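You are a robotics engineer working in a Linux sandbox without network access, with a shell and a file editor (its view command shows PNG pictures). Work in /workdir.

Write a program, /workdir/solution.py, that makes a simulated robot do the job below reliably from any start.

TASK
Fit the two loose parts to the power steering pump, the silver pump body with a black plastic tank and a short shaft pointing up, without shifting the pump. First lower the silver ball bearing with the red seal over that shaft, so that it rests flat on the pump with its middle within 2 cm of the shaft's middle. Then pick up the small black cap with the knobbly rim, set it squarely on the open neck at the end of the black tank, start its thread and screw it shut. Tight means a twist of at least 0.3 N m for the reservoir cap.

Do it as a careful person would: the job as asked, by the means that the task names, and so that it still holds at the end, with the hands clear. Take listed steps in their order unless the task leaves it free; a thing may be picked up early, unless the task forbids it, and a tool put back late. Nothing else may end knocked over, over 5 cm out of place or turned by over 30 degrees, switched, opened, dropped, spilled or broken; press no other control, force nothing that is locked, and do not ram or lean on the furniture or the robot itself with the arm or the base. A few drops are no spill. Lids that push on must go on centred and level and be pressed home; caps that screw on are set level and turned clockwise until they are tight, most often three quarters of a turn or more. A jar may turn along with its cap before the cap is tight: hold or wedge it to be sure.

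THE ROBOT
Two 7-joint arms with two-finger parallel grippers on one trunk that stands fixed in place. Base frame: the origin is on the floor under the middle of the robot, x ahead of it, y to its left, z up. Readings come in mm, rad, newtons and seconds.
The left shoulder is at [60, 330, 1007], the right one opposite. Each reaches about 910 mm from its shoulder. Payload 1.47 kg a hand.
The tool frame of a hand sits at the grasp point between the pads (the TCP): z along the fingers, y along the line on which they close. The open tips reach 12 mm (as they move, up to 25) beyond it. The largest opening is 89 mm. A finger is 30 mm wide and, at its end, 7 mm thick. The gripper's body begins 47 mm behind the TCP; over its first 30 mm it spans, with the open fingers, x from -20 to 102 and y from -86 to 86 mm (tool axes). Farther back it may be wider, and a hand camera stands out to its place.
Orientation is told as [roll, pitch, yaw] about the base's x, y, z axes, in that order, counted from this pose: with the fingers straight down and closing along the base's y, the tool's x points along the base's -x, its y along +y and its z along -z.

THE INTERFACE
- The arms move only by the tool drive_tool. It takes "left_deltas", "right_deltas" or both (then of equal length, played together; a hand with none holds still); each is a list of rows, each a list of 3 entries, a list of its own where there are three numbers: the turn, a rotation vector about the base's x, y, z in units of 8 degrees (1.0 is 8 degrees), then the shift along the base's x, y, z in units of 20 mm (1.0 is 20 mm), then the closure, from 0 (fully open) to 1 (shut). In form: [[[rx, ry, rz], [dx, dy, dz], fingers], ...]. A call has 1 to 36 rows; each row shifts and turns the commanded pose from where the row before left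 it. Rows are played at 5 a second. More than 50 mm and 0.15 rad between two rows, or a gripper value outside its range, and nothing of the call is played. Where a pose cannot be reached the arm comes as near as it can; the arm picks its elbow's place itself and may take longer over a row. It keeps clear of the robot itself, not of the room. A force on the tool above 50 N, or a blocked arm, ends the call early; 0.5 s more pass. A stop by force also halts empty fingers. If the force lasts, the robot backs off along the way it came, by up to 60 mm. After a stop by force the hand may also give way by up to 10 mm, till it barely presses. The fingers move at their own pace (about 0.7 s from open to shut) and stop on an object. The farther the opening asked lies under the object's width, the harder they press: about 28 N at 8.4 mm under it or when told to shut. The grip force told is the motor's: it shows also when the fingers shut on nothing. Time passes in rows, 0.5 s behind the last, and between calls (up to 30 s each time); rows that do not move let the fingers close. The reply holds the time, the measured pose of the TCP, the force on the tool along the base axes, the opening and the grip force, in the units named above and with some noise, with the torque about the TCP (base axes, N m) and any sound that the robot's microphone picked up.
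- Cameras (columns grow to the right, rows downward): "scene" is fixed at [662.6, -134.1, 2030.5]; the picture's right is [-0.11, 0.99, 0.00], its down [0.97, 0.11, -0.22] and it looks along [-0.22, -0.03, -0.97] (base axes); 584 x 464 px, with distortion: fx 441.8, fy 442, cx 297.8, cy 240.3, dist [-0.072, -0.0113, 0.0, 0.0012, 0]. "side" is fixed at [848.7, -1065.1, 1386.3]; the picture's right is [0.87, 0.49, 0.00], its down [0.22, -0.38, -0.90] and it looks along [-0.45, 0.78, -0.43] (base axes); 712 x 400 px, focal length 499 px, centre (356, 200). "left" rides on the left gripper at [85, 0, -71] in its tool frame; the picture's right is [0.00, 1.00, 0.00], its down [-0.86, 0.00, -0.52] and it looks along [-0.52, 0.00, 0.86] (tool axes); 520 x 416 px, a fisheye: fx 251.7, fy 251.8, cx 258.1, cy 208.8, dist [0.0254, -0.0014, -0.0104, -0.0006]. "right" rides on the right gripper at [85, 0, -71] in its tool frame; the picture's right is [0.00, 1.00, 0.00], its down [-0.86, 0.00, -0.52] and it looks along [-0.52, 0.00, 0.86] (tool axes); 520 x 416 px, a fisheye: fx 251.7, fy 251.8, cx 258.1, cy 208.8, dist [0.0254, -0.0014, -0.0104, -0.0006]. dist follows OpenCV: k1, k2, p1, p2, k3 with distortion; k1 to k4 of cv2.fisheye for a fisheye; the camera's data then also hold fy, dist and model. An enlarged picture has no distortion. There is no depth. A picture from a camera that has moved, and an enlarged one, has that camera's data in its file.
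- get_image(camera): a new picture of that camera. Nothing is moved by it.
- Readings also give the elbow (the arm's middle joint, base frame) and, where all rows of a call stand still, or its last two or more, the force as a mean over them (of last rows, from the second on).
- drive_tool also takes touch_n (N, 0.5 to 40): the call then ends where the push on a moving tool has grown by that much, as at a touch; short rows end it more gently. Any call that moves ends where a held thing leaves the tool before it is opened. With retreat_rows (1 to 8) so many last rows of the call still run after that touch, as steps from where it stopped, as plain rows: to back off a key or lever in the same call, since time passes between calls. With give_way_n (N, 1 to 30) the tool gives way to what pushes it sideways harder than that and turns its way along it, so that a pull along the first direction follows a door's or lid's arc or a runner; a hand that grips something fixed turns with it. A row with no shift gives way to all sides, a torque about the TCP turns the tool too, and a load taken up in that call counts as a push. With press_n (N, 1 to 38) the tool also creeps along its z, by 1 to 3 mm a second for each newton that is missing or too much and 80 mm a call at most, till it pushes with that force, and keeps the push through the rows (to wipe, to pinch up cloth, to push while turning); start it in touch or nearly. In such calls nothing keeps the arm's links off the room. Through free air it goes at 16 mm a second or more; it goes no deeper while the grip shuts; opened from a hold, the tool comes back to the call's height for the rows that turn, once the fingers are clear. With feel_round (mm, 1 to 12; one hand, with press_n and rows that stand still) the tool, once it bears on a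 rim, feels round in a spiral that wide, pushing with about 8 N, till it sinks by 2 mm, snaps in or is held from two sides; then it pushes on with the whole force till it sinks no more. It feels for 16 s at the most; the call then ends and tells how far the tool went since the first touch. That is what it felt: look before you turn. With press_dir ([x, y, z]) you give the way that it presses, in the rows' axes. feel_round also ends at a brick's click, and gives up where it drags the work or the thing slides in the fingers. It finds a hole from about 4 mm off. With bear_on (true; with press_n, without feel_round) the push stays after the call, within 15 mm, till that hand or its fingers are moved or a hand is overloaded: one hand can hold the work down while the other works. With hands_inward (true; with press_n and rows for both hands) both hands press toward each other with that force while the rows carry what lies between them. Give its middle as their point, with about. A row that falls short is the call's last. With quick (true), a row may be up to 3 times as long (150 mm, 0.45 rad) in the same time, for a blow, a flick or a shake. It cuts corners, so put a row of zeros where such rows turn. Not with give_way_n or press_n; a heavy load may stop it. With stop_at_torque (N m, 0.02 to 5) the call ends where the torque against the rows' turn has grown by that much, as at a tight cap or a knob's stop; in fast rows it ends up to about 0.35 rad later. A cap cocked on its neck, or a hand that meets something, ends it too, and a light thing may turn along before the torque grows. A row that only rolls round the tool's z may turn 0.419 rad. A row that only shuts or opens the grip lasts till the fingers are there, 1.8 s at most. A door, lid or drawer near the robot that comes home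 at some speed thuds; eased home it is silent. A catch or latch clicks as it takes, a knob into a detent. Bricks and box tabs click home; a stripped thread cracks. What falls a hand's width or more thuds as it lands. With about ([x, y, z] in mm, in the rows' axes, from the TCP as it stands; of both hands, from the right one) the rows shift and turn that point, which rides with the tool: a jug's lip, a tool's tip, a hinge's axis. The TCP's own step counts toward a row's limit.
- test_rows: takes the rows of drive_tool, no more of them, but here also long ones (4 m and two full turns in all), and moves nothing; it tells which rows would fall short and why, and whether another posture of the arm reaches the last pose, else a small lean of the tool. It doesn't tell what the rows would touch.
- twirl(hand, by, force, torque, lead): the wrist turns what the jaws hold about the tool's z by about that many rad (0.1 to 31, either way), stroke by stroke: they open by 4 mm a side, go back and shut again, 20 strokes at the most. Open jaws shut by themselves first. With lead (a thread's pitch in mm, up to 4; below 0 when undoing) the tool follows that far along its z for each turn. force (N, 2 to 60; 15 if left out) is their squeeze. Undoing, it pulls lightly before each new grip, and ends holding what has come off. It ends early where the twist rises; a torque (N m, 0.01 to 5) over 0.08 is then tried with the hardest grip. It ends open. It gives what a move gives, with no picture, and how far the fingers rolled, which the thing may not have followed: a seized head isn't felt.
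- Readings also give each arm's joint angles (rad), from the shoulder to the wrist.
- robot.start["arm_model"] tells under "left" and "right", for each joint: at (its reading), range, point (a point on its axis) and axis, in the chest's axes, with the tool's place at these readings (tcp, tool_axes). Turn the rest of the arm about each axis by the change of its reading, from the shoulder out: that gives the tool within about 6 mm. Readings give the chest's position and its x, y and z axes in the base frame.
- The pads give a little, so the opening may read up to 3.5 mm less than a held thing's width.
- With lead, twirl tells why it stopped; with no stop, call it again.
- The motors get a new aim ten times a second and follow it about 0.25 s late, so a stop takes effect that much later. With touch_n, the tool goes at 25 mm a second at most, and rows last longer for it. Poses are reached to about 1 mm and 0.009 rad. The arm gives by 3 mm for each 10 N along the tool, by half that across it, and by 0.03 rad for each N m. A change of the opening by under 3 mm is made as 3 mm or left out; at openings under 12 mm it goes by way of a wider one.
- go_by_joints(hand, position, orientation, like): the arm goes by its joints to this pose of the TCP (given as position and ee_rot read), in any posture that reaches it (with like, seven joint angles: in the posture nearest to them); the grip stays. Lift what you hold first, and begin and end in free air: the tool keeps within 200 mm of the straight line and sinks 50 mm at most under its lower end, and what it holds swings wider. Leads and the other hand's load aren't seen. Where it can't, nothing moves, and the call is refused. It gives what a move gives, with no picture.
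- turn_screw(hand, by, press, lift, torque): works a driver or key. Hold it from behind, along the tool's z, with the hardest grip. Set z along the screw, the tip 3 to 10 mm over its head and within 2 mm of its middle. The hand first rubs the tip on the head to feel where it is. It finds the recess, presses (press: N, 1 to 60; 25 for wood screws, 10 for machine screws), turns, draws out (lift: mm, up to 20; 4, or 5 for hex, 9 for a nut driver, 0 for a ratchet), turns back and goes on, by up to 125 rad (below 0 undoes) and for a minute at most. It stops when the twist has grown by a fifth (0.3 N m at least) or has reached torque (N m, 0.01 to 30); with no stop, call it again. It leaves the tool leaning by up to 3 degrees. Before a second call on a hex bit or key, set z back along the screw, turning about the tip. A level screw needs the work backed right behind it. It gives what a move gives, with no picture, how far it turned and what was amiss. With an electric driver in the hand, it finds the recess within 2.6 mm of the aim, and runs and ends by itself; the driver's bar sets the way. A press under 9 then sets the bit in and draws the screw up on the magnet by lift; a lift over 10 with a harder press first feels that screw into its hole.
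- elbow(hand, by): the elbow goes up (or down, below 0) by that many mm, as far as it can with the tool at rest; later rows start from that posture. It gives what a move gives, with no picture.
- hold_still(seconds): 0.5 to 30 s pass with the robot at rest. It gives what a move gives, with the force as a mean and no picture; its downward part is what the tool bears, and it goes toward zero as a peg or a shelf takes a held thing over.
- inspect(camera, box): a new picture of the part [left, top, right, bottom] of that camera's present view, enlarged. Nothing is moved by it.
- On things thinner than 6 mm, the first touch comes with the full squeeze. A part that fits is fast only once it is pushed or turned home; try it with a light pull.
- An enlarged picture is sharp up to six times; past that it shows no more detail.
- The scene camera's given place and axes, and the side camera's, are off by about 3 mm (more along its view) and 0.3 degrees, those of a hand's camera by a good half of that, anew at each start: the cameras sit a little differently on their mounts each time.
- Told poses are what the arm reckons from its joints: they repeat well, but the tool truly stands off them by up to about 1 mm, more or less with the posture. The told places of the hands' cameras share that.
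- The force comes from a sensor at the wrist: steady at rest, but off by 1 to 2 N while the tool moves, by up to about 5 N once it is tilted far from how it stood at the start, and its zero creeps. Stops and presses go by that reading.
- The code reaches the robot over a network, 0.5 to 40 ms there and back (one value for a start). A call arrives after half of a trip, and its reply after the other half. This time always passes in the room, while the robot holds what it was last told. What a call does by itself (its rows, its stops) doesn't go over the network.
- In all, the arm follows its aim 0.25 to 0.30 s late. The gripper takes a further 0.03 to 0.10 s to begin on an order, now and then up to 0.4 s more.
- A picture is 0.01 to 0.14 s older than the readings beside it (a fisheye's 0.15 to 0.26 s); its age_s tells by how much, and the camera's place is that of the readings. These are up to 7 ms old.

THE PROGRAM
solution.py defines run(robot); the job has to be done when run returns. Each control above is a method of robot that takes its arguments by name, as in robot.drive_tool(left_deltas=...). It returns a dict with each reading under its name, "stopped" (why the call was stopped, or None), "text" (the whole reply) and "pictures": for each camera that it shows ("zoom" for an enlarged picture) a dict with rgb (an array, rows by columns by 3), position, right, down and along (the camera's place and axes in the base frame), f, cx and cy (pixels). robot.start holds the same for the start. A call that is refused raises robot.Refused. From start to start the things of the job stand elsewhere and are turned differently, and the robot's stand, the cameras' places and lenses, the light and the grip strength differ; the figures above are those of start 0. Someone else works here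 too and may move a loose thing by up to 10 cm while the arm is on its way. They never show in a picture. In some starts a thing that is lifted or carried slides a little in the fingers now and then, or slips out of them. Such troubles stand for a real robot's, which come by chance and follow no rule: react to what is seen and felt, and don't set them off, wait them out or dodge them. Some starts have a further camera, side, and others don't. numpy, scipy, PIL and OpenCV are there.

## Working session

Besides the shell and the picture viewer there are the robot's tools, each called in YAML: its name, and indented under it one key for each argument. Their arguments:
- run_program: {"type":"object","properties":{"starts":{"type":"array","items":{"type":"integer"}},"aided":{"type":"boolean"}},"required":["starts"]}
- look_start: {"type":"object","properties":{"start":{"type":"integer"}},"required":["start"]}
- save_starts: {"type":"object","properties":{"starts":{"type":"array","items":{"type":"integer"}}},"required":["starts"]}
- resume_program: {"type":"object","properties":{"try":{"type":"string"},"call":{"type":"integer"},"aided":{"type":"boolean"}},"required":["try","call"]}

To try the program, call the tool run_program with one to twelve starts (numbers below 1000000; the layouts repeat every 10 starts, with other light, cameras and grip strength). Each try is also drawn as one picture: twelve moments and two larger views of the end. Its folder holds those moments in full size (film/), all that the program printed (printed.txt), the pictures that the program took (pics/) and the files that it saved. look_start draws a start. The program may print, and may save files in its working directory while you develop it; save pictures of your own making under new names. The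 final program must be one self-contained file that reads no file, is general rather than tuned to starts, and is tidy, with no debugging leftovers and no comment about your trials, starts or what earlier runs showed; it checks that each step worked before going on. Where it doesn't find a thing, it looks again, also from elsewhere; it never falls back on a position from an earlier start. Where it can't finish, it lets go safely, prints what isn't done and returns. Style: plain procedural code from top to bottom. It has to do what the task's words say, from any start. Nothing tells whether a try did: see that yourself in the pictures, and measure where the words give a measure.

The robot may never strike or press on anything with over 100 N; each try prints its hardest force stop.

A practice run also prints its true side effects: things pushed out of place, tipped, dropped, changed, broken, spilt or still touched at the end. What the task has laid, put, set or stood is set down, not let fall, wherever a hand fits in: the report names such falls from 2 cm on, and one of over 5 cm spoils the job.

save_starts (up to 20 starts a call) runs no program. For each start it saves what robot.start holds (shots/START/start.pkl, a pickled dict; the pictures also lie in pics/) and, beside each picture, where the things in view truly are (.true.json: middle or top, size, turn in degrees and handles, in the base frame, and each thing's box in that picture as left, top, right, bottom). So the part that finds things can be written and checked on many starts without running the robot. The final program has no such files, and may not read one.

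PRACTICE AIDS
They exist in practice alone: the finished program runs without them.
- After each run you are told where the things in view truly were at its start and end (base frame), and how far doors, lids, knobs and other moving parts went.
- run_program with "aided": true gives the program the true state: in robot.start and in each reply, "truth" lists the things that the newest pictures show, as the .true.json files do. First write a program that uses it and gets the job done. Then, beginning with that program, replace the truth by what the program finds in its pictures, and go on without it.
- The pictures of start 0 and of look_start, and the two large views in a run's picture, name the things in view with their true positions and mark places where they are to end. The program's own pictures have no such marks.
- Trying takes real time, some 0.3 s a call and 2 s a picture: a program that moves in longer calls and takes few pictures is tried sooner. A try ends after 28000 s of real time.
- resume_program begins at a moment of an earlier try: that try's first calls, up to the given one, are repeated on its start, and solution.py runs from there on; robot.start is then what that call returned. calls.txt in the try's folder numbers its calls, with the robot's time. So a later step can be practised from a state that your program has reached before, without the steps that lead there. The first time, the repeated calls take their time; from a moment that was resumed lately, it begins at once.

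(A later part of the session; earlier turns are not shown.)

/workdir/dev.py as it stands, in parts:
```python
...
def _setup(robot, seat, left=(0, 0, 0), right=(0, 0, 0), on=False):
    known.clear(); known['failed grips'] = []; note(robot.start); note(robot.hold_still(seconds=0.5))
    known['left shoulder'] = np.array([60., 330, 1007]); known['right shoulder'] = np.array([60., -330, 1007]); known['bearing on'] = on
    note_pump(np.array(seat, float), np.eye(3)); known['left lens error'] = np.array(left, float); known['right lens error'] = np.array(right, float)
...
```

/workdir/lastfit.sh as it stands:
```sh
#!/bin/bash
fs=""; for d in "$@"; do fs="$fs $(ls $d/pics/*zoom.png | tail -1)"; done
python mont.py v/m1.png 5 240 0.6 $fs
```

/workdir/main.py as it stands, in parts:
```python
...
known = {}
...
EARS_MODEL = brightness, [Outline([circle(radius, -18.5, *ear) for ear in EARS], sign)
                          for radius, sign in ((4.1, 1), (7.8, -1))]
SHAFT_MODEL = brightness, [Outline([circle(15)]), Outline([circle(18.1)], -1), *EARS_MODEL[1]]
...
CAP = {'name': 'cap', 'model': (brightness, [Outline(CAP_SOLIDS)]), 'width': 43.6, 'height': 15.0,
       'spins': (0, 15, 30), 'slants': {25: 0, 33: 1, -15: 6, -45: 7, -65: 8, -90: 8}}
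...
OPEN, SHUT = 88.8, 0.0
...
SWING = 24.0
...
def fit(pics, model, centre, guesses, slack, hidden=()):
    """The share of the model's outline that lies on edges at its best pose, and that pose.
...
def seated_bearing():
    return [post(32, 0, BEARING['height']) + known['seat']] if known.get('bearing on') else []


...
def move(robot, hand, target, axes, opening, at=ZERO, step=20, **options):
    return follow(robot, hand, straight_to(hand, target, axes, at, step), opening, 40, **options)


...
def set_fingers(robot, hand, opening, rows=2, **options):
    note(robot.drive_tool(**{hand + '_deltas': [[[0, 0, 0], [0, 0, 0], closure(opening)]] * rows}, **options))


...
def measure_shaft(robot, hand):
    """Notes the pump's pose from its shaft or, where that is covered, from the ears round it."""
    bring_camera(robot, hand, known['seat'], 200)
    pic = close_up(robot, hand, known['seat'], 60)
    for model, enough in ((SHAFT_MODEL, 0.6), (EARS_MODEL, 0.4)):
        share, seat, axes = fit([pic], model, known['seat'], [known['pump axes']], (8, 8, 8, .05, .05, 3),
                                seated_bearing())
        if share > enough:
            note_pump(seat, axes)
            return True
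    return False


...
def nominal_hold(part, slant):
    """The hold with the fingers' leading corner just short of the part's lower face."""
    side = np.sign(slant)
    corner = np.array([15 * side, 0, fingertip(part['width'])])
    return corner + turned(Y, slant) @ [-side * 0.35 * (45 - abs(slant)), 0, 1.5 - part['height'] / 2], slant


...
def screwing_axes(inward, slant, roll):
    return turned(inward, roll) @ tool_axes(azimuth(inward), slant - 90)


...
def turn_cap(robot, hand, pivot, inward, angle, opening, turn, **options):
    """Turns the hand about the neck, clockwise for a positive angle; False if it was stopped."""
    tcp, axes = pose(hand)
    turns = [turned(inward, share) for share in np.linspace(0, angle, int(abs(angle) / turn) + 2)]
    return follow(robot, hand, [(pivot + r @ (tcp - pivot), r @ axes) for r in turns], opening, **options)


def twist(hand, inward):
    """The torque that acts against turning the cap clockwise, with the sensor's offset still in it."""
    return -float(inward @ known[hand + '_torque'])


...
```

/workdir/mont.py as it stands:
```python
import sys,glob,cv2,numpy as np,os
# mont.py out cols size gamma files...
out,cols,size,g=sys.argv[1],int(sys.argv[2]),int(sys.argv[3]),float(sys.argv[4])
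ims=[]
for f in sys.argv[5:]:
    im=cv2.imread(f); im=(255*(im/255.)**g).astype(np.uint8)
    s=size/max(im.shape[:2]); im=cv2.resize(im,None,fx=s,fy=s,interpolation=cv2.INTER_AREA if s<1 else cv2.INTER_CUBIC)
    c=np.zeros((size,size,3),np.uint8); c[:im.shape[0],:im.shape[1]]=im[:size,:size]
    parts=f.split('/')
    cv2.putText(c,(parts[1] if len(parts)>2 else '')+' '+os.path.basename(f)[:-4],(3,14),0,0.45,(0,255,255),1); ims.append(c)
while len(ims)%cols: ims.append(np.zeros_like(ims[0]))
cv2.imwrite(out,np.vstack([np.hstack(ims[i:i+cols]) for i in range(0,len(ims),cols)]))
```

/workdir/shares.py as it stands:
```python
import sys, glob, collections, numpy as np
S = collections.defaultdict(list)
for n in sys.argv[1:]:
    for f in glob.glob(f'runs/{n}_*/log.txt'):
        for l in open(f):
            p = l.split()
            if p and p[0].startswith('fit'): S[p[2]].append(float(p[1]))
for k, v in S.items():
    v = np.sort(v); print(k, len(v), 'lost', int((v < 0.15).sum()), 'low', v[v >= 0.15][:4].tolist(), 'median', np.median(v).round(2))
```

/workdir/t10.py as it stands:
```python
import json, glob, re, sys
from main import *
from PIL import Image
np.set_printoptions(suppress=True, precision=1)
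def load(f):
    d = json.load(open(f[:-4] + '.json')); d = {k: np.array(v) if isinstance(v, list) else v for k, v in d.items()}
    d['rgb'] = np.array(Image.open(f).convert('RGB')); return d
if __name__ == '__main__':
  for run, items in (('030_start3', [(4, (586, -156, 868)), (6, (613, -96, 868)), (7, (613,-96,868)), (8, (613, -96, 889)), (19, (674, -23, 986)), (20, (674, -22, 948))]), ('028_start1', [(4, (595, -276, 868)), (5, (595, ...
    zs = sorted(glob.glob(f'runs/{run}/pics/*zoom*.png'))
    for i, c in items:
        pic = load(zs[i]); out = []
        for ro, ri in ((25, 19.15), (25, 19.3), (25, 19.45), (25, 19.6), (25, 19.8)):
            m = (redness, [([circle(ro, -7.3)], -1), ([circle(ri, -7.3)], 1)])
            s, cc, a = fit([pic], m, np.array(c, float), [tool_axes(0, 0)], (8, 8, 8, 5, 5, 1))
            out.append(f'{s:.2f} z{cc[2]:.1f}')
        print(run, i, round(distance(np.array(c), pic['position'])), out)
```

```bash
cd /workdir && cat > t20.py <<'E'
from t10 import *
import main
rng=np.random.default_rng(0)
seat=np.array([674.2,-123.4,940.])
for f,on in (('058',True),('058',False),('023',False)):
    pic=load(f'runs/043_start50/pics/{f}_zoom.png')
    known['seat']=seat; known['bearing on']=on
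    for name,m in (('shaft',SHAFT_MODEL),('ears',EARS_MODEL)):
        out=[]
        for off in ([0,0,0],[4,0,3],[-5,4,-4],[8,-8,0],[0,12,0],[20,0,0],[0,-25,0],[40,30,0]):
            known['seat']=seat+off
            s,c,a=fit([pic],m,seat+off,[np.eye(3)],(8,8,8,.05,.05,3),seated_bearing())
            out.append(f'{s:.2f} {c-seat}')
        print(f,on,name,out)
E
timeout 200 python t20.py
```

```text
058 True shaft ['0.50 [0.6 2.  4. ]', '0.47 [0.6 2.  4. ]', '0.45 [0.6 2.  4. ]', '0.36 [0.4 1.9 3.3]', '0.42 [0.6 2.1 4.1]', '0.36 [-1.1  0.7  4. ]', '0.34 [ 0.5  4.8 -4.8]', '0.15 [37.1 24.7  2.6]']
058 True ears ['0.74 [0.6 2.  4. ]', '0.66 [0.6 2.  4. ]', '0.61 [0.6 2.  4. ]', '0.57 [0.4 1.9 3.3]', '0.50 [0.6 2.1 4.1]', '0.46 [0.4 1.9 3.5]', '0.48 [-0.2  1.3  3.8]', '0.15 [37.1 24.7  2.6]']
058 False shaft ['0.25 [-0.3  2.6  9.3]', '0.25 [-0.3  2.7  9.5]', '0.25 [-0.3  2.7  9.2]', '0.25 [-0.4  2.6  9.3]', '0.25 [-0.3  2.7  9.4]', '0.23 [0.  2.9 9.9]', '0.24 [-0.8  0.5  5.5]', '0.07 [20.6 13.1  5.9]']
058 False ears ['0.47 [0.6 2.1 4.1]', '0.47 [0.6 2.1 4.1]', '0.47 [0.6 2.1 4.1]', '0.47 [0.6 2.1 4.1]', '0.47 [0.6 2.1 4.1]', '0.47 [0.6 2.1 4.1]', '0.47 [0.6 2.1 4.1]', '0.13 [37.2 24.6  3. ]']
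023 False shaft ['0.84 [0.5 2.2 3. ]', '0.84 [0.5 2.2 3. ]', '0.84 [0.5 2.2 3. ]', '0.84 [0.5 2.2 3. ]', '0.84 [0.5 2.2 3. ]', '0.84 [0.5 2.2 3. ]', '0.84 [0.5 2.2 3. ]', '0.06 [38.1 24.   3.4]']
023 False ears ['0.73 [0.5 2.2 3.2]', '0.73 [0.5 2.2 3.2]', '0.73 [0.5 2.2 3.2]', '0.73 [0.5 2.2 3.2]', '0.73 [0.5 2.2 3.2]', '0.73 [0.5 2.2 3.2]', '0.73 [0.5 2.2 3.2]', '0.13 [38.7 24.   0.1]']
```

```bash
cd /workdir && sed -i 's/(EARS_MODEL, 0.4))/(EARS_MODEL, 0.33))/' main.py && cat main.py dev.py > solution.py && python -c "import solution" && rm -f log.txt
```

```text
(no output)
```

run_program:
  starts: [51,52,53,54,55,56,57,58,59,60]

```text
start 51: the program ran to its end; ended at 266 s after 182 calls; force stops 0; side effects: none; picture: runs/044_start51/film.png
truly, at the start (base frame, mm): sealed ball bearing middle [595.0, -276.0, 868.0], turned -139.0 degrees; power steering pump middle [696.0, -6.0, 900.0], turned 0.0 degrees; pump shaft middle [674.0, -73.0, 953.0], turned to 0.0 degrees (shut 0.0, open 360.0); reservoir cap middle [620.0, 270.0, 867.0], turned -90.0 degrees
truly, at the end (base frame, mm): sealed ball bearing middle [675.0, -72.0, 948.0], turned -143.0 degrees; power steering pump middle [696.0, -6.0, 900.0], turned 0.0 degrees
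truly, parts that move: pump shaft turns from 0 (shut) to 360 (open) degrees: 0 at the start, 0 to 0 on the way, -0 at the end
Done: the bearing rests on the pump round the shaft, and the cap is tight.

start 52: the program ran to its end; ended at 182 s after 123 calls; force stops 0; side effects: none; picture: runs/044_start52/film.png
truly, at the start (base frame, mm): sealed ball bearing middle [565.0, -406.0, 868.0], turned -110.0 degrees; power steering pump middle [646.0, -6.0, 900.0], turned 0.0 degrees; pump shaft middle [624.0, -73.0, 953.0], turned to 0.0 degrees (shut 0.0, open 360.0); reservoir cap middle [570.0, 270.0, 867.0], turned -90.0 degrees
truly, at the end (base frame, mm): sealed ball bearing middle [625.0, -72.0, 948.0], turned -109.0 degrees; power steering pump middle [646.0, -6.0, 900.0], turned 0.0 degrees; reservoir cap middle [600.0, 108.0, 904.0], turned -180.0 degrees; pump shaft middle [624.0, -72.0, 953.0], turned to -0.0 degrees (shut 0.0, open 360.0)
truly, parts that move: pump shaft turns from 0 (shut) to 360 (open) degrees: 0 at the start, 0 to 0 on the way, -0 at the end
Done: the bearing rests on the pump round the shaft, and the cap is tight.

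start 53: the program ran to its end; ended at 175 s after 115 calls; force stops 0; side effects: none; picture: runs/044_start53/film.png
truly, at the start (base frame, mm): sealed ball bearing middle [586.0, -156.0, 868.0], turned -81.0 degrees; power steering pump middle [696.0, 44.0, 900.0], turned 0.0 degrees; pump shaft middle [674.0, -23.0, 953.0], turned to 0.0 degrees (shut 0.0, open 360.0)
truly, at the end (base frame, mm): sealed ball bearing middle [674.0, -22.0, 948.0], turned -86.0 degrees; power steering pump middle [696.0, 44.0, 900.0], turned 0.0 degrees; reservoir cap middle [650.0, 158.0, 904.0], turned 180.0 degrees
truly, parts that move: pump shaft turns from 0 (shut) to 360 (open) degrees: 0 at the start, 0 to 0 on the way, -0 at the end
Done: the bearing rests on the pump round the shaft, and the cap is tight.

start 54: the program ran to its end; ended at 170 s after 114 calls; force stops 0; side effects: none; picture: runs/044_start54/film.png
truly, at the start (base frame, mm): sealed ball bearing middle [711.0, -177.0, 868.0], turned 26.0 degrees; power steering pump middle [696.0, -6.0, 900.0], turned 0.0 degrees; pump shaft middle [674.0, -73.0, 953.0], turned to 0.0 degrees (shut 0.0, open 360.0); reservoir cap middle [620.0, 270.0, 867.0], turned -90.0 degrees
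truly, at the end (base frame, mm): sealed ball bearing middle [675.0, -72.0, 948.0], turned 16.0 degrees; power steering pump middle [696.0, -6.0, 900.0], turned 0.0 degrees
truly, parts that move: pump shaft turns from 0 (shut) to 360 (open) degrees: 0 at the start, 0 to 0 on the way, -0 at the end
Done: the bearing rests on the pump round the shaft, and the cap is tight.

start 55: the program ran to its end; ended at 203 s after 137 calls; force stops 0; side effects: none; picture: runs/044_start55/film.png
truly, at the start (base frame, mm): sealed ball bearing middle [568.0, -381.0, 868.0], turned 77.0 degrees; power steering pump middle [646.0, -56.0, 900.0], turned 0.0 degrees; reservoir cap middle [570.0, 220.0, 867.0], turned -90.0 degrees; pump shaft middle [624.0, -123.0, 953.0], turned to 0.0 degrees (shut 0.0, open 360.0)
truly, at the end (base frame, mm): sealed ball bearing middle [625.0, -122.0, 948.0], turned 71.0 degrees; power steering pump middle [646.0, -56.0, 900.0], turned 0.0 degrees; pump shaft middle [624.0, -122.0, 953.0], turned to -0.0 degrees (shut 0.0, open 360.0)
truly, parts that move: pump shaft turns from 0 (shut) to 360 (open) degrees: 0 at the start, 0 to 0 on the way, -0 at the end
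Done: the bearing rests on the pump round the shaft, and the cap is tight.

start 56: the program ran to its end; ended at 168 s after 113 calls; force stops 0; side effects: none; picture: runs/044_start56/film.png
truly, at the start (base frame, mm): sealed ball bearing middle [578.0, -420.0, 868.0], turned 93.0 degrees; power steering pump middle [646.0, -6.0, 900.0], turned 0.0 degrees; pump shaft middle [624.0, -73.0, 953.0], turned to 0.0 degrees (shut 0.0, open 360.0); reservoir cap middle [570.0, 270.0, 867.0], turned -90.0 degrees
truly, at the end (base frame, mm): sealed ball bearing middle [625.0, -71.0, 948.0], turned 95.0 degrees; power steering pump middle [646.0, -6.0, 900.0], turned 0.0 degrees; reservoir cap middle [600.0, 108.0, 904.0], turned 180.0 degrees; pump shaft middle [624.0, -72.0, 953.0], turned to -0.0 degrees (shut 0.0, open 360.0)
truly, parts that move: pump shaft turns from 0 (shut) to 360 (open) degrees: 0 at the start, 0 to 0 on the way, -0 at the end
Done: the bearing rests on the pump round the shaft, and the cap is tight.

start 57: the program ran to its end; ended at 169 s after 115 calls; force stops 0; side effects: none; picture: runs/044_start57/film.png
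truly, at the start (base frame, mm): sealed ball bearing middle [676.0, -363.0, 868.0], turned 103.0 degrees; power steering pump middle [646.0, -56.0, 900.0], turned 0.0 degrees; reservoir cap middle [570.0, 220.0, 867.0], turned -90.0 degrees; pump shaft middle [624.0, -123.0, 953.0], turned to 0.0 degrees (shut 0.0, open 360.0)
truly, at the end (base frame, mm): sealed ball bearing middle [625.0, -123.0, 948.0], turned 99.0 degrees; power steering pump middle [646.0, -56.0, 900.0], turned 0.0 degrees; pump shaft middle [624.0, -122.0, 953.0], turned to -0.0 degrees (shut 0.0, open 360.0)
truly, parts that move: pump shaft turns from 0 (shut) to 360 (open) degrees: 0 at the start, 0 to 0 on the way, -0 at the end
Done: the bearing rests on the pump round the shaft, and the cap is tight.

start 58: the program ran to its end; ended at 184 s after 123 calls; force stops 0; side effects: none; picture: runs/044_start58/film.png
truly, at the start (base frame, mm): sealed ball bearing middle [572.0, -429.0, 868.0], turned -110.0 degrees; power steering pump middle [696.0, -6.0, 900.0], turned 0.0 degrees; pump shaft middle [674.0, -73.0, 953.0], turned to 0.0 degrees (shut 0.0, open 360.0); reservoir cap middle [620.0, 270.0, 867.0], turned -90.0 degrees
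truly, at the end (base frame, mm): sealed ball bearing middle [674.0, -73.0, 948.0], turned -103.0 degrees; power steering pump middle [696.0, -6.0, 900.0], turned 0.0 degrees
truly, parts that move: pump shaft turns from 0 (shut) to 360 (open) degrees: 0 at the start, 0 to 0 on the way, -0 at the end
Done: the bearing rests on the pump round the shaft, and the cap is tight.

start 59: the program ran to its end; ended at 179 s after 116 calls; force stops 0; side effects: none; picture: runs/044_start59/film.png
truly, at the start (base frame, mm): sealed ball bearing middle [713.0, -416.0, 868.0], turned -170.0 degrees; power steering pump middle [746.0, -6.0, 900.0], turned 0.0 degrees
truly, at the end (base frame, mm): sealed ball bearing middle [725.0, -72.0, 948.0], turned -172.0 degrees; power steering pump middle [746.0, -6.0, 900.0], turned 0.0 degrees
truly, parts that move: pump shaft turns from 0 (shut) to 360 (open) degrees: 0 at the start, 0 to 0 on the way, -0 at the end
Done: the bearing rests on the pump round the shaft, and the cap is tight.

start 60: the program ran to its end; ended at 179 s after 113 calls; force stops 0; side effects: none; picture: runs/044_start60/film.png
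truly, at the start (base frame, mm): sealed ball bearing middle [754.0, -443.0, 868.0], turned -167.0 degrees; power steering pump middle [696.0, -56.0, 900.0], turned 0.0 degrees; pump shaft middle [674.0, -123.0, 953.0], turned to 0.0 degrees (shut 0.0, open 360.0); reservoir cap middle [620.0, 220.0, 867.0], turned -90.0 degrees
truly, at the end (base frame, mm): sealed ball bearing middle [675.0, -122.0, 948.0], turned -165.0 degrees; power steering pump middle [696.0, -56.0, 900.0], turned 0.0 degrees; pump shaft middle [674.0, -122.0, 953.0], turned to -0.0 degrees (shut 0.0, open 360.0)
truly, parts that move: pump shaft turns from 0 (shut) to 360 (open) degrees: 0 at the start, 0 to 0 on the way, -0 at the end
Done: the bearing rests on the pump round the shaft, and the cap is tight.
```

```bash
cd /workdir; python summ.py 044; python shares.py 044; ./lastfit.sh runs/044_*
```

```text
044_start51 FP#0 Pb-15#23 !pick_up Pb-15#32 SLIP !pick_up Pb-15#46 SLIP !pick_up Pb-15#60 SLIP !bearing_is_on FP#73 Pb-15#86 Pc25#127 started tw28:0.56 | low [0.01, 0.03, 0.45] Done
044_start52 FP#0 Pb-15#22 !pick_up Pb-15#31 Pc25#68 started tw28:0.58 | low [0.01, 0.47, 0.53] Done
044_start53 FP#0 Pb-15#23 Pc25#59 started tw29:0.68 | low [0.49, 0.51, 0.6] Done
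044_start54 FP#0 Pb-15#23 Pc25#59 started tw28:0.59 | low [0.47, 0.51, 0.57] Done
044_start55 FP#0 Pb-15#23 SLIP !pick_up Pb-15#37 !pick_up Pb-15#46 Pc25#82 started tw28:0.76 | low [0.01, 0.5, 0.52] Done
044_start56 FP#0 Pb-15#23 Pc25#59 started tw27:0.59 | low [0.46, 0.5, 0.59] Done
044_start57 FP#0 Pb-15#22 Pc25#59 started tw29:0.65 | low [0.47, 0.49, 0.58] Done
044_start58 FP#0 Pb-15#23 !pick_up Pb-15#32 Pc25#68 started tw28:0.64 | low [0.02, 0.48, 0.53] Done
044_start59 FP#0 Pb-15#23 Pc25#59 started tw30:0.75 | low [0.51, 0.54, 0.56] Done
044_start60 FP#0 Pb-15#23 Pc25#59 started tw27:0.62 | low [0.51, 0.52, 0.57] Done
fit_tank 11 lost 0 low [0.45, 0.46, 0.47, 0.47] median 0.49
calibrate 20 lost 0 low [0.83, 0.83, 0.86, 0.88] median 0.91
measure_shaft 11 lost 0 low [0.81, 0.83, 0.83, 0.85] median 0.85
examineB 18 lost 0 low [0.84, 0.84, 0.85, 0.85] median 0.9
straddleB 18 lost 4 low [0.67, 0.67, 0.68, 0.7] median 0.7
measure_holdB 22 lost 0 low [0.56, 0.57, 0.57, 0.57] median 0.6
bearing_is_onB 11 lost 1 low [0.74, 0.74, 0.75, 0.75] median 0.76
measure_shaft+ 10 lost 0 low [0.47, 0.48, 0.49, 0.5] median 0.5
measure_shaftE 10 lost 0 low [0.71, 0.73, 0.74, 0.75] median 0.77
examineC 10 lost 0 low [0.92, 0.94, 0.94, 0.94] median 0.94
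measure_neck 10 lost 0 low [0.54, 0.6, 0.62, 0.62] median 0.7
straddleC 10 lost 0 low [0.57, 0.58, 0.58, 0.59] median 0.6
measure_holdC 10 lost 0 low [0.75, 0.77, 0.77, 0.77] median 0.77
cap_is_onC 10 lost 0 low [0.69, 0.71, 0.72, 0.73] median 0.74
```

View /workdir/v/m1.png

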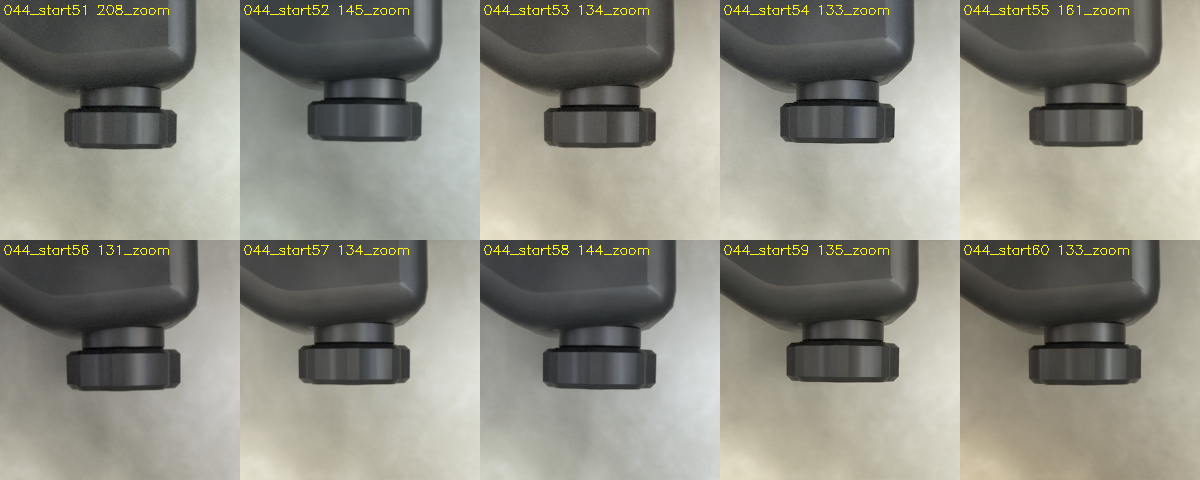

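View /workdir/runs/044_start52/film.png

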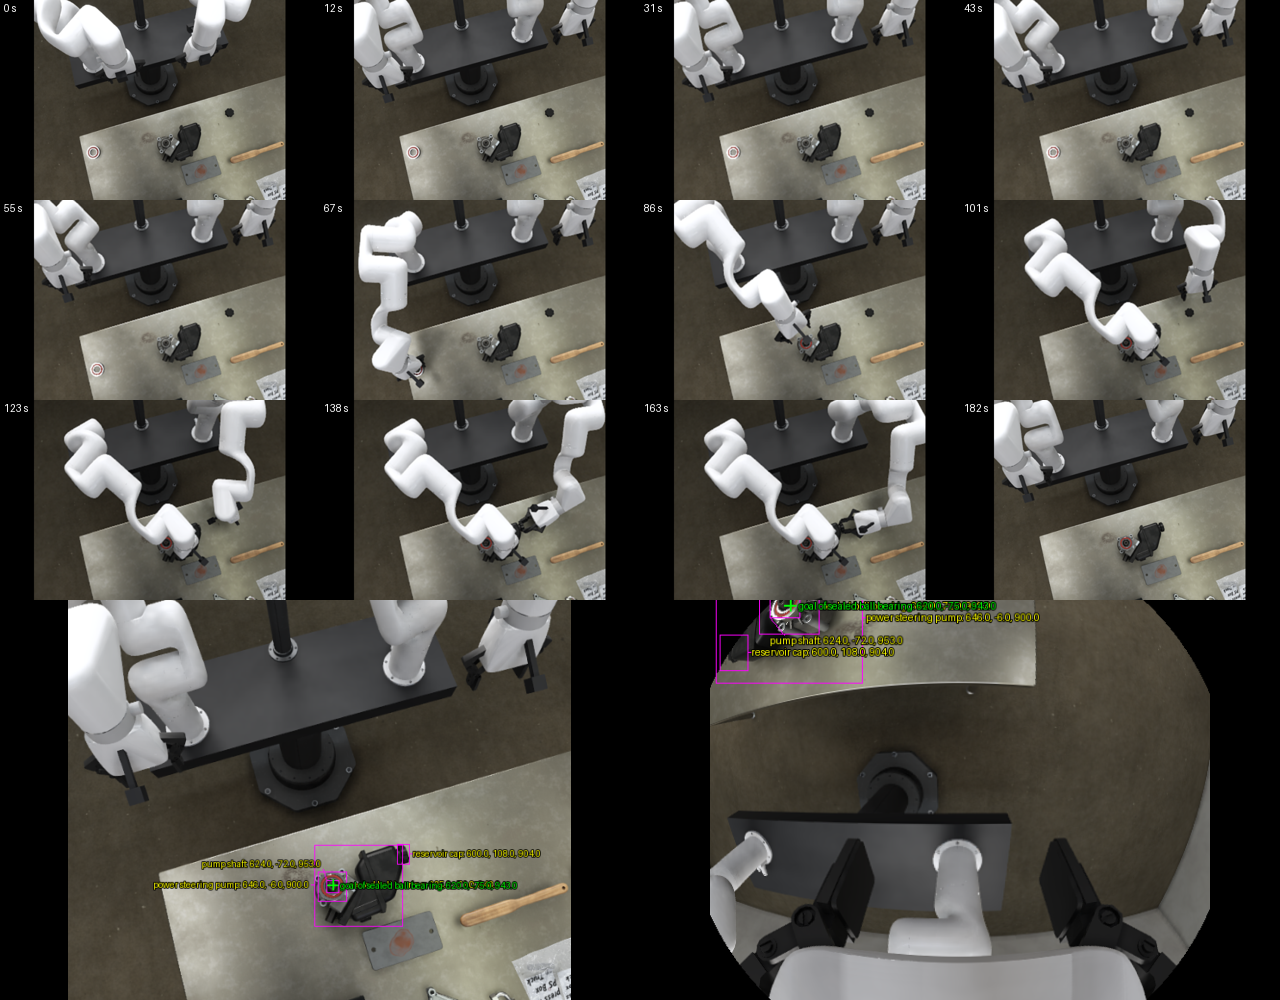

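```bash
cd /workdir && sed -n '/start_thread/,$p' runs/044_start52/log.txt | cut -c1-260; ls; ls runs | head -60
```

```text
 123s #75 start_thread left ([ 6.1  0.  21. ], 25) [599.6  99.  904.1] [ 0. -1.  0.]
     fit17 0.77 measure_holdC [597.  151.2 901.9] moved [-0.7 -0.3 -1.8] [0.02, -1.0, 0.02] 0.2s
    measure_hold -> ([ 4.5 -0.  22.1], 26.07)
   . 81 left {'touch_n': 6} [601.0, 130.1, 909.2] F [-1.4, 3.7, -0.7] T [0.03, 0.02, 0.01] op 43.2 []
   . 82 left {'stop_at_torque': 0.3} [597.5, 129.8, 909.1] F [1.7, 2.9, -0.5] T [-0.19, 0.07, 0.24] op 43.2 []
  start_thread -> (started, ([ 4.5 -0.  22.1], 26.07))
 139s #85 tighten left [600.2 108.  903.9] [ 0. -1.  0.]
  tighten -> True
 twists [0.06, 0.09, 0.03, 0.06, 0.06, 0.05, 0.04, 0.03, 0.04, 0.05, 0.04, 0.03, 0.14, 0.15, 0.2, 0.24, 0.29, 0.24, 0.03, 0.05, 0.28, 0.36, 0.41, 0.38, 0.54, 0.66, 0.61, 0.03]
 170s #117 cap_is_on left [600.2 108.  903.9] [ 0. -1.  0.]
   fit18 0.79 cap_is_onC [599.4 107.2 905.1] moved [-0.8 -0.9  1.3] [0.0, -1.0, -0.03] 0.2s
  cap_is_on -> True
 parked left [-0.29, -0.714, 0.15, 2.075, 0.134, 1.6, -0.145] [-83.9, 278.9, 1262.1]
 parked right [0.005, -0.7, 0.0, 2.08, -0.003, 1.587, 0.005] [-88.9, -330.9, 1264.9]
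 lens [-1.1 -0.4  0.3] [ 0.9  0.7 -1.5] qmax [0.6 0.7 0.5 2.4 1.4 1.6 2.8] [1.6 0.8 1.7 2.4 0.7 1.7 2. ]
aided.py
data.py
dev.py
drops.py
e1.py
e2.py
exp.py
exp2.py
exp3.py
geo.py
lastfit.sh
lib.py
m1.py
m2.py
main.py
main_v1.py
main_v2.py
mk.sh
mont.py
p1.py
p2.py
pics
runs
shares.py
shots
solution.py
start0
summ.py
survey.py
t1.py
t10.py
t11.py
t12.py
t13.py
t2.py
t20.py
t3.py
t4.py
t5.py
t6.py
t7.py
t8.py
t9.py
tr.sh
v
002_start0
003_start0
004_start0
005_start0
006_start0
007_start0
008_start0
009_start0
010_start0
011_start0
012_start0
013_start0
014_start0
015_start0
016_start1
016_start2
016_start3
016_start4
016_start5
016_start9
017_start0
018_start1
019_start1
020_start1
021_start1
022_start1
023_start1
024_start0
024_start1
024_start2
024_start3
024_start4
024_start5
024_start6
024_start7
025_start3
026_start0
026_start1
026_start2
026_start4
026_start5
026_start6
026_start7
028_start1
029_start1
030_start3
031_start1
032_start1
033_start40
034_start41
034_start42
034_start43
034_start44
034_start45
034_start46
034_start47
034_start48
034_start49
035_start11
035_start14
```

```bash
cd /workdir && for f in exp.py exp2.py exp3.py e1.py e2.py; do echo "== $f"; cat $f | cut -c1-220 | head -50; done; for d in runs/01[0-5]_start0 runs/017_start0; do echo "== $d"; tail -25 $d/printed.txt | cut -c1-200; done
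```

```text
== exp.py
def run(robot):
    h = 'left'
    rim = np.array([6.2, 0, 28.8]); a = np.array([0, -1., 0]); neck = np.array([650.0, 101.3, 904.3]); al = np.radians(25)
    upd(robot.hold_still(seconds=0.5))
    def rimp(): return pos(h) + rot(h) @ rim
    def turn(ax, deg, n, grip, adv=0, hold=0, **kw):
        rows = [[(ax * deg / 8 / n).tolist(), (a * adv / 20 / n).tolist(), grip]] * n + [[[0, 0, 0], [0, 0, 0], grip]] * hold
        return upd(robot.drive_tool(left_deltas=rows, about=(rot(h) @ rim).tolist(), **kw))
    def put(P, R, grip, **kw):
        move(robot, h, P - R @ rim, R, grip, **kw); still(robot, h, grip, 2); move(robot, h, P - R @ rim, R, grip, **kw)
    def tcap(tag):
        r = robot.get_image(camera='left'); c = truth(r, 'reservoir cap'); p = truth(r, 'power steering pump')
        print(tag, c['centre'], c['yaw'], c['tilt'], c['foot_top_z'], p['centre'], p['yaw'])
    for off, tilt, depth, start, end in CASES:
        if S['left_opening'] < 40: print('lost'); return
        T = Rot.from_rotvec(np.radians(tilt)).as_matrix(); ax = T @ a
        R = T @ Rot.from_rotvec(a * np.radians(start)).as_matrix() @ tilted(a, [0, 0, 1], al)
        put(neck + off + [0, 9, 0], R, 1)
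        f0 = np.array(upd(robot.hold_still(seconds=0.5))['left_force'])
        turn(ax, 0, 10, 1, adv=rimp()[1] - neck[1] + depth, hold=2); p0 = rimp(); f2 = np.array(S['left_force'])
        r = turn(ax, end - start, 12, 1, hold=2); y0 = rimp()[1]; f1 = np.array(r['left_force']); t1 = r['left_torque']; p1 = rimp()
        r = turn(ax, 0, 7, 1, adv=-5 - max(depth, 0), hold=2)
        print(off, tilt, depth, p0.round(1), (f2 - f0).round(1), '->', p1.round(1), (f1 - f0).round(1), t1[1], 'pulled', (rimp()[1] - y0).round(1), (np.array(r['left_force']) - f0).round(1))
        tcap('  after')
        if rimp()[1] - y0 < 2.5: break
    else: return
    turn(ax, 0, 3, 1, adv=5); tcap('engaged')
    total = end - start
    for i in range(8):
        still(robot, h, closure(56), 3)
        put(neck + [0, -1, 0], Rot.from_rotvec(a * np.radians(-25)).as_matrix() @ tilted(a, [0, 0, 1], al), closure(56))
        still(robot, h, 1, 4); out = []
        for k in range(5):
            r = turn(a, 10, 3, 1, hold=2); total += 10; out.append((total, r['left_torque'][1]))
            if r['left_torque'][1] > 0.45: break
        print(out, [l for l in r['text'].split('\n') if 'sound' in l or 'hear' in l])
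        if r['left_torque'][1] > 0.45: break
    still(robot, h, closure(56), 3); tcap('end')
== exp2.py
def run(robot):
    h = 'left'
    rim = np.array([6.2, 0, 28.8]); a = np.array([0, -1., 0]); neck = np.array([650.0, 101.3, 904.3]); al = np.radians(25)
    upd(robot.hold_still(seconds=0.5)); robot.get_image(camera='left')
    def rimp(): return pos(h) + rot(h) @ rim
    def turn(ax, deg, n, grip, adv=0, hold=0, **kw):
        rows = [[(ax * deg / 8 / n).tolist(), (a * adv / 20 / n).tolist(), grip]] * n + [[[0, 0, 0], [0, 0, 0], grip]] * hold
        r = upd(robot.drive_tool(left_deltas=rows, about=(rot(h) @ rim).tolist(), **kw))
        c = truth(r, 'reservoir cap'); p = truth(r, 'power steering pump')
        print(deg, adv, rimp().round(1), (np.array(r['left_force']) - f0).round(1), (np.array(r['left_torque']) - t0).round(2), [int(v) for v in c['centre']], c['tilt'], p['centre'][:2], p['yaw'], [l[:80] for l in r['tex
    T = Rot.from_rotvec(np.radians(TILT)).as_matrix(); ax = T @ a
    R = T @ Rot.from_rotvec(a * np.radians(-20)).as_matrix() @ tilted(a, [0, 0, 1], al)
    for i in range(2): move(robot, h, neck + [0, 7 - i, 0] - R @ rim, R, 1); still(robot, h, 1, 2)
    r = upd(robot.hold_still(seconds=0.5)); f0 = np.array(r['left_force']); t0 = np.array(r['left_torque'])
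    for i in range(6): turn(ax, 0, 1, 1, adv=1.1, hold=2)
    for i in range(8): turn(ax, 5, 2, 1, hold=2)
    turn(ax, 0, 4, 1, adv=-4, hold=2)
== exp3.py
def run(robot):
    h = 'left'
    rim = np.array([6.2, 0, 28.8]); al = np.radians(25)
    upd(robot.hold_still(seconds=0.5)); r = robot.get_image(camera='left')
    def rimp(): return pos(h) + rot(h) @ rim
    def turn(ax, deg, n, grip, adv=0, hold=0, **kw):
        rows = [[(ax * deg / 8 / n).tolist(), (a * adv / 20 / n).tolist(), grip]] * n + [[[0, 0, 0], [0, 0, 0], grip]] * hold
        return upd(robot.drive_tool(left_deltas=rows, about=(rot(h) @ rim).tolist(), **kw))
    if HOLD:
        pump = np.array(truth(r, 'power steering pump')['centre']); P = pump + [5, 0, 40]
        Rr = tilted(DOWN, radial('right', P), np.radians(-30))
        tip = Rr @ [-15, 0, 25]
        joints(robot, 'right', P + [0, 0, 110] - tip, Rr, like=like('right', P, Rr))
        move(robot, 'right', P + [0, 0, 15] - tip, Rr, 1, step=20)
        move(robot, 'right', P + [0, 0, -25] - tip, Rr, 1, step=4, touch_n=3)
        r = still(robot, 'right', 1, 8, press_n=20, press_dir=[0, 0, -1], bear_on=True); print(pos('right') + tip, r['right_force'], truth(r, 'power steering pump'))
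    for off, tilt in CASES:
        p = truth(r, 'power steering pump'); Y = Rot.from_euler('z', p['yaw'], degrees=True).as_matrix()
        neck = np.array(p['centre']) + Y @ [-46, 107.3, 4.3]; a = Y @ [0, -1., 0]
        T = Rot.from_rotvec(np.radians(tilt)).as_matrix(); ax = T @ a
        R = T @ Rot.from_rotvec(a * np.radians(-22)).as_matrix() @ tilted(a, [0, 0, 1], al)
        move(robot, h, neck + off - a * 14 - R @ rim, R, 1); r = still(robot, h, 1, 2); r = move(robot, h, neck + off - a * 9 - R @ rim, R, 1); r = still(robot, h, 1, 3)
        f0 = np.array(r['left_force']); c = truth(r, 'reservoir cap'); inh = (rot(h).T @ (np.array(c['centre']) - pos(h))).round(1)
        r = move(robot, h, neck + off + a * 1.0 - R @ rim, R, 1, step=STEP); f1 = np.array(r['left_force']) - f0
        r = turn(ax, 44, 10, 1, hold=2); f2 = np.array(r['left_force']) - f0; y0 = rimp()
        r = turn(ax, 0, 4, 1, adv=-4, hold=2); f3 = np.array(r['left_force']) - f0; ok = (y0 - rimp()) @ a < 1.8
        q = truth(r, 'power steering pump')
        print(off, tilt, 'OK' if ok else 'NO', inh, c['tilt'], f1.round(0), f2.round(0), f3.round(0), (np.array(q['centre']) - p['centre'])[:2], q['yaw'] - p['yaw'])
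        if ok: turn(ax, -58, 12, 1, hold=1)
        r = turn(ax, 0, 4, 1, adv=-8, hold=1)
== e1.py

def _run(robot):
    r = robot.hold_still(seconds=0.5)
    print(r['right_position'], r['right_joint angles'], r['right_elbow'])
    from PIL import Image
    Image.fromarray(robot.get_image(camera='scene')['pictures']['scene']['rgb']).save('sc.png')
== e2.py

_mh = measure_hold
def measure_hold(robot, hand, part, hold):
    at, slant = _mh(robot, hand, part, (hold[0], 25))
    return at + OFF, slant + ERR
def can_screw(*a): return True
def _run(robot):
    _setup(robot, [674, -72.5, 939.5], left=LENSERR, on=True)
    mouth, inward = np.array(MOUTH), -Y
    out, hold = start_thread(robot, 'left', nominal_hold(CAP, 25), mouth, inward)
    def truth():
        t = [t for t in robot.get_image(camera='left')['truth'] if 'cap' in t['name']]
        return t and (t[0]['centre'], t[0]['tilt'], t[0]['yaw'])
    print(ERR, OFF, out, truth())
    if out == 'started':
        c = carried('left', hold[0])
        print(tighten(robot, 'left', c, inward), _tw, cap_is_on(robot, 'left', c, inward), truth())
== runs/010_start0
[0, 0, 0] [0, 0, 16] None y 60.4 [-4.3 -2.5 -9.1] [0.12, 0.07, 0.15] pulled 7.0 [-4.2 -2.2 -8.9]
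[0, 0, 0] [0, 0, 12] None y 58.1 [-2.8 -2.6 -3.2] [0.08, 0.08, 0.1] pulled 7.4 [-1.8 -2.  -5.3]
[0, 0, 0] [0, 0, 9] None y 57.8 [-3.6 -2.3 -4.7] [0.09, 0.09, 0.12] pulled 8.1 [-2.1 -2.  -4.9]
[0, 0, 0] [0, 0, 6] None y 57.3 [-2.1 -1.4 -4.8] [0.11, 0.02, 0.16] pulled 6.3 [-2.2 -3.1 -4.3]
[0, 0, 0] [0, 0, 3] None y 58.8 [-2.5 -3.3 -6.5] [0.16, 0.04, 0.12] pulled 8.1 [-2.  -2.9 -7.4]
== runs/011_start0
[0, 0, 0] [0, 0, 0] 4 y 53.9 [-0.1  0.1 -0.3] [0.24, 0.04, 0.14] pulled 7.2 [ 0.   0.2 -0.2]
[0, 0, 0] [0, 0, 0] 3 y 53.5 [0.1 0.3 0. ] [0.24, 0.06, 0.12] pulled 6.9 [ 0.1  0.3 -0.1]
[0, 0, 0] [0, 0, 0] 2 y 51.6 [0.  0.5 0. ] [0.22, 0.05, 0.15] pulled 7.1 [-0.1  0.1 -0.1]
[0, 0, 0] [0, 0, 0] 1 y 52.1 [-0.1  0.2 -0.1] [0.2, 0.04, 0.16] pulled 6.6 [-0.3  0.2 -0.2]
[0, 0, 0] [0, 0, 0] 0 y 49.8 [-0.1  0.5  0.1] [0.2, 0.04, 0.17] pulled 7.1 [0.2 0.2 0. ]
[0, 0, 0] [0, 0, 0] -1 y 49.6 [-0.1  0.3 -0.1] [0.23, 0.02, 0.15] pulled 6.7 [ 0.   0.  -0.2]
[0, 0, 0] [0, 0, 0] -2 y 48.0 [-0.2  0.2 -0.2] [0.22, 0.04, 0.15] pulled 6.8 [-0.2  0.1 -0.1]
[0, 0, 0] [0, 0, 0] -3 y 47.3 [-0.1  0.9 -0.7] [0.2, 0.01, 0.19] pulled 6.8 [ 0.1  0.4 -0.3]
== runs/012_start0
[0, 0, 0] [0, 0, 0] -2 [649.9  53.5 905. ] [ 0.   0.  -0.2] -> [649.9  53.1 905.2] [-0.1  0.2 -0.2] 0.05 pulled 5.1 [-0.1  0.3 -0.5]
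[0, 0, 0] [0, 0, 0] -1 [649.8  50.8 904.8] [ 0.  -0.5 -0.6] -> [649.8  50.4 904.7] [ 1.5 -2.5 -2.1] 0.08 pulled 0.7 [ 2.3 -6.  -2.7]
engaged [650.0, 60.0, 904.0] 0.0 90 [873.0, 935.0] [695.0, -55.0, 900.0] 0.0
[(40, -0.01), (50, 0.01), (60, 0.01), (70, 0.06), (80, 0.06)] []
[(90, 0.13), (100, 0.28), (110, 0.6)] []
end [650.0, 59.0, 904.0] 180.0 90 [873.0, 935.0] [695.0, -55.0, 900.0] 0.0
== runs/013_start0
[-4, 0, -0.5] [0, 0, 0] 0.5 [646.1  49.8 904.1] [ 0.   0.1 -0.2] -> [646.2  49.3 904.1] [-0.2  0.4 -0.3] 0.06 pulled 5.9 [-0.1  0.2 -0.4]
[-3.5, 0, -0.5] [0, 0, 0] 0.5 [648.8  50.9 905.1] [1.9 2.3 0.2] -> [647.9  50.3 905. ] [ 0.1  3.  -0.2] 0.09 pulled 0.1 [ 3.8 -3.6 -1.5]
engaged [647.0, 58.0, 904.0] 1.0 90 [874.0, 934.0] [694.0, -56.0, 900.0] 1.0
[(40, -0.01), (50, -0.02), (60, 0.03), (70, 0.06), (80, 0.06)] []
[(90, 0.08), (100, 0.3), (110, 0.63)] []
end [650.0, 58.0, 904.0] -180.0 90 [873.0, 935.0] [695.0, -56.0, 900.0] 0.0
== runs/014_start0
[0, 0, -0.5] [0, 0, 12] -1.9000000000000004 [650.5  53.8 904.6] [0.  2.5 0. ] -> [650.3  52.5 904.9] [-0.1  0.5 -0.1] 0.1 pulled 5.0 [-0.2  0.4 -0.5]
[0, 0, -0.5] [0, 0, 10] -1.5 [651.   53.2 904.7] [-0.4  2.1  0. ] -> [650.8  52.5 905. ] [-0.2  0.2 -0.3] 0.06 pulled 4.9 [-0.1  0.2 -0.2]
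[0, 0, -0.5] [0, 0, 8] -1.1 [650.4  52.5 904.8] [-0.7  2.9  0.4] -> [650.3  51.3 906.5] [0.3 1.4 2.6] 0.02 pulled 4.7 [-0.2  0.5 -0.3]
[0, 0, -0.5] [0, 0, 6] -0.7000000000000002 [650.3  52.1 903.6] [0.1 0.  0.1] -> [650.7  51.2 904.3] [ 0.1  0.3 -0.3] 0.05 pulled 5.2 [ 0.   0.3 -0.2]
[0, 0, -0.5] [0, 0, 5] -0.5 [651.2  50.9 903.9] [ 0.1  0.1 -0.1] -> [650.8  50.8 904.3] [-0.1  0.3 -0.3] 0.06 pulled 4.7 [-0.1  0.2 -0.3]
[0, 0, -0.5] [0, 0, 4] -0.30000000000000004 [650.4  50.6 904.7] [0.  0.1 0. ] -> [650.6  50.5 904.3] [ 0.   0.2 -0.1] 0.06 pulled 5.3 [ 0.   0.3 -0.5]
[0, 0, -0.5] [0, 0, 3] -0.10000000000000009 [650.1  51.3 904.9] [-0.1  0.   0.1] -> [650.3  50.7 904.9] [-0.2  0.4 -0.1] 0.03 pulled 5.0 [ 0.   0.4 -0.2]
[0, 0, -0.5] [0, 0, 2] 0.09999999999999998 [651.4  50.2 905. ] [ 0.1  0.1 -0.1] -> [651.2  50.  905.1] [ 0.2  0.3 -0.3] 0.04 pulled 4.8 [ 0.2  0.1 -0.4]
== runs/015_start0
down [0.3, -1.1, 0.3] [-0.09 -0.12 -0.24]
still [[0.3, -1.1, 0.4], [0.3, -1.1, 0.3], [0.3, -1.1, 0.3]]
0 + [[-0.2, -1.1, 0.3], [0.3, -0.9, 0.4], [-0.2, -0.9, 0.5], [0.4, -1.1, 0.4], [-0.2, -1.1, 0.5], [0.4, -0.9, 0.5]]
0 - [[0.8, -0.9, 0.6], [0.2, -0.8, 0.7], [0.7, -0.8, 0.6], [0.0, -0.8, 0.4], [0.6, -0.8, 0.4], [0.1, -1.2, 0.5]]
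0 +5 [0.2, -0.4, 0.4] [0.0, -0.5, 0.6] [0.3, -0.7, 0.6] [0.3, -0.8, 0.4] [-0.4, -0.6, 0.6] [0.3, -0.9, 0.4] [-0.09 -0.12 -0.24]
1 + [[0.1, -0.5, 0.5], [0.1, -1.1, 0.5], [-0.1, -0.5, 0.7], [-0.1, -1.0, 0.7], [-0.1, -0.6, 0.5], [-0.1, -1.1, 0.5]]
1 - [[-0.1, -0.6, 0.5], [0.2, -1.3, 0.7], [0.2, -0.6, 0.7], [0.2, -1.0, 0.7], [0.2, -0.3, 0.6], [0.4, -1.1, 0.7]]
1 +5 [-0.4, -1.0, 0.7] [-0.3, -1.1, 0.6] [0.3, -0.6, 0.6] [0.3, -0.5, 0.7] [0.1, -0.2, 0.4] [0.4, -1.1, 0.2] [-0.09 -0.12 -0.24]
2 + [[0.1, -0.9, 0.7], [0.0, -0.9, 0.0], [0.0, -0.6, 0.5], [0.0, -0.6, -0.1], [0.3, -0.6, 0.6], [0.3, -0.6, 0.1]]
2 - [[0.3, -0.6, 0.6], [0.1, -0.8, 0.2], [0.2, -0.8, 0.9], [0.0, -0.6, 0.3], [0.1, -0.6, 0.9], [0.0, -0.9, 0.1]]
2 +5 [0.1, -0.7, 0.2] [0.1, -0.7, 0.1] [0.1, -0.9, -0.2] [0.1, -0.8, 0.0] [0.1, -0.8, 0.0] [0.3, -0.6, 0.1] [-0.09 -0.12 -0.13]
== runs/017_start0
on rim [594.0, 208.0, 882.0] 180.0 90
pushed [591.0, 238.0, 867.0] 101.0 180
   lift 60.7 [ 4.   0.7 23.4] [591.0, 237.0, 913.0] 180 43.2 [-0.2, 1.0, -1.5] None []
   turned 64.0 [ 2.9 -0.7 24.8] [650.0, 128.0, 907.0] 92 43.2 [-0.4, -2.3, 1.3] None []
   front 65.5 [ 2.5 -0.4 24.4] [649.0, 66.0, 903.0] 92 43.2 [-0.6, -2.1, 1.2] None []
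   on 67.1 [ 3.  -0.2 24.6] [651.0, 58.0, 904.0] 92 43.2 [-0.1, -1.6, 1.4] None []
rim [1.1 0.6 0.4]
   start 70.1 [ 3.2  0.6 24.6] [650.0, 58.0, 904.0] 92 43.2 [-0.9, 0.6, 0.4] None []
   pull 71.8 [ 2.8  0.4 25.1] [651.0, 61.0, 904.0] 92 43.2 [-0.5, -1.8, 1.0] None []
pulled [0.6 3.2 0.5]
```

```bash
cd /workdir && sed -n '108,125p' runs/044_start52/calls.txt | cut -c1-200; cat > e3.py <<'E'

def _run(robot):
    _setup(robot, [624.2, -73.4, 940], left=(-1.1, -0.4, 0.3), on=True)
    hand, centre, inward = 'left', np.array([600.2, 108., 903.9]), -Y
    (at, slant), wide = nominal_hold(CAP, 25), CAP['width'] + 12
    axes = screwing_axes(inward, slant, -SWING)
    def truth():
        t = [t for t in robot.get_image(camera='left')['truth'] if 'cap' in t['name'] or 'steering' in t['name']]
        return [{k: v for k, v in x.items() if k not in ('box', 'size')} for x in t]
    for stroke in range(3):
        move(robot, hand, centre, axes, wide, at, 10)
        idle = twist(hand, inward)
        set_fingers(robot, hand, SHUT, 1)
        out = []
        for _ in range(12):
            turn_cap(robot, hand, centre, inward, 4, SHUT, 5)
            out.append(round(twist(hand, inward) - idle, 2))
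            if out[-1] > 1.6: break
        set_fingers(robot, hand, wide, 1)
        print(out, truth())
E
cat main.py dev.py e3.py > solution.py
```

```text
108 162.4 s drive_tool
109 163.1 s drive_tool
110 163.8 s drive_tool
111 164.6 s drive_tool
112 165.4 s drive_tool
113 166.1 s drive_tool
114 167.0 s drive_tool
115 168.0 s hold_still
116 169.0 s drive_tool
117 170.5 s drive_tool
118 172.5 s drive_tool
119 173.5 s hold_still
120 173.6 s inspect
121 177.1 s drive_tool
122 178.2 s drive_tool
123 182.4 s drive_tool
```

resume_program:
  try: "044_start52"
  call: 116
  aided: true

```text
start 52: the program ran to its end; ended at 213 s after 49 calls; force stops 0; side effects: steering pump is still touched; picture: runs/045_start52/film.png
truly, at the start (base frame, mm): sealed ball bearing middle [565.0, -406.0, 868.0], turned -110.0 degrees; power steering pump middle [646.0, -6.0, 900.0], turned 0.0 degrees; pump shaft middle [624.0, -73.0, 953.0], turned to 0.0 degrees (shut 0.0, open 360.0); reservoir cap middle [570.0, 270.0, 867.0], turned -90.0 degrees
truly, at the end (base frame, mm): sealed ball bearing middle [625.0, -72.0, 948.0], turned -109.0 degrees; power steering pump middle [646.0, -6.0, 900.0], turned 0.0 degrees; reservoir cap middle [600.0, 108.0, 904.0], turned -180.0 degrees; pump shaft middle [624.0, -72.0, 953.0], turned to -0.0 degrees (shut 0.0, open 360.0); bare steel backing plate middle [785.0, 50.0, 865.0], turned -90.0 degrees; wire brush middle [785.0, 320.0, 880.0], turned -90.0 degrees; machined pump bracket middle [981.0, 97.0, 871.0], turned -90.0 degrees; hose clamp middle [1037.0, -67.0, 866.0], turned -90.0 degrees; intake tube middle [966.0, -282.0, 911.0], turned -90.0 degrees; hose clamp middle [1043.0,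 -62.0, 879.0], turned -90.0 degrees; steering hose fitting middle [991.0, 233.0, 870.0], turned -90.0 degrees
truly, parts that move: pump shaft turns from 0 (shut) to 360 (open) degrees: 0 at the start, 0 to 0 on the way, -0 at the end
[0.85, 0.64, 0.6, 0.61, 0.76, 0.92, 0.71, 0.65, 0.42, 0.68, 0.82, 0.77] [{'name': 'power steering pump', 'centre': [646.0, -6.0, 900.0], 'yaw': 0.0, 'tilt': 90, 'foot_top_z': [860.0, 940.0]}, {'name': 'reservoir cap', 'centre': [600.0, 108.0, 904.0], 'yaw': -180.0, 'tilt': 90, 'foot_top_z': [881.0, 927.0]}, {'name': 'steering hose fitting', 'centre': [991.0, 233.0, 870.0], 'yaw': -90.0, 'tilt': 3, 'foot_top_z': [858.0, 882.0]}]
[0.7, 0.57, 0.34, 0.59, 0.87, 0.79, 0.67, 0.59, 0.4, 0.73, 0.95, 0.73] [{'name': 'power steering pump', 'centre': [646.0, -6.0, 900.0], 'yaw': 0.0, 'tilt': 90, 'foot_top_z': [860.0, 940.0]}, {'name': 'reservoir cap', 'centre': [600.0, 108.0, 904.0], 'yaw': -180.0, 'tilt': 90, 'foot_top_z': [881.0, 927.0]}, {'name': 'steering hose fitting', 'centre': [991.0, 233.0, 870.0], 'yaw': -90.0, 'tilt': 3, 'foot_top_z': [858.0, 882.0]}]
[0.76, 0.73, 0.58, 0.58, 0.8, 0.92, 0.73, 0.61, 0.44, 0.63, 0.88, 0.78] [{'name': 'power steering pump', 'centre': [646.0, -6.0, 900.0], 'yaw': 0.0, 'tilt': 90, 'foot_top_z': [860.0, 940.0]}, {'name': 'reservoir cap', 'centre': [600.0, 108.0, 904.0], 'yaw': -180.0, 'tilt': 90, 'foot_top_z': [881.0, 927.0]}, {'name': 'steering hose fitting', 'centre': [991.0, 233.0, 870.0], 'yaw': -90.0, 'tilt': 3, 'foot_top_z': [858.0, 882.0]}]
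```

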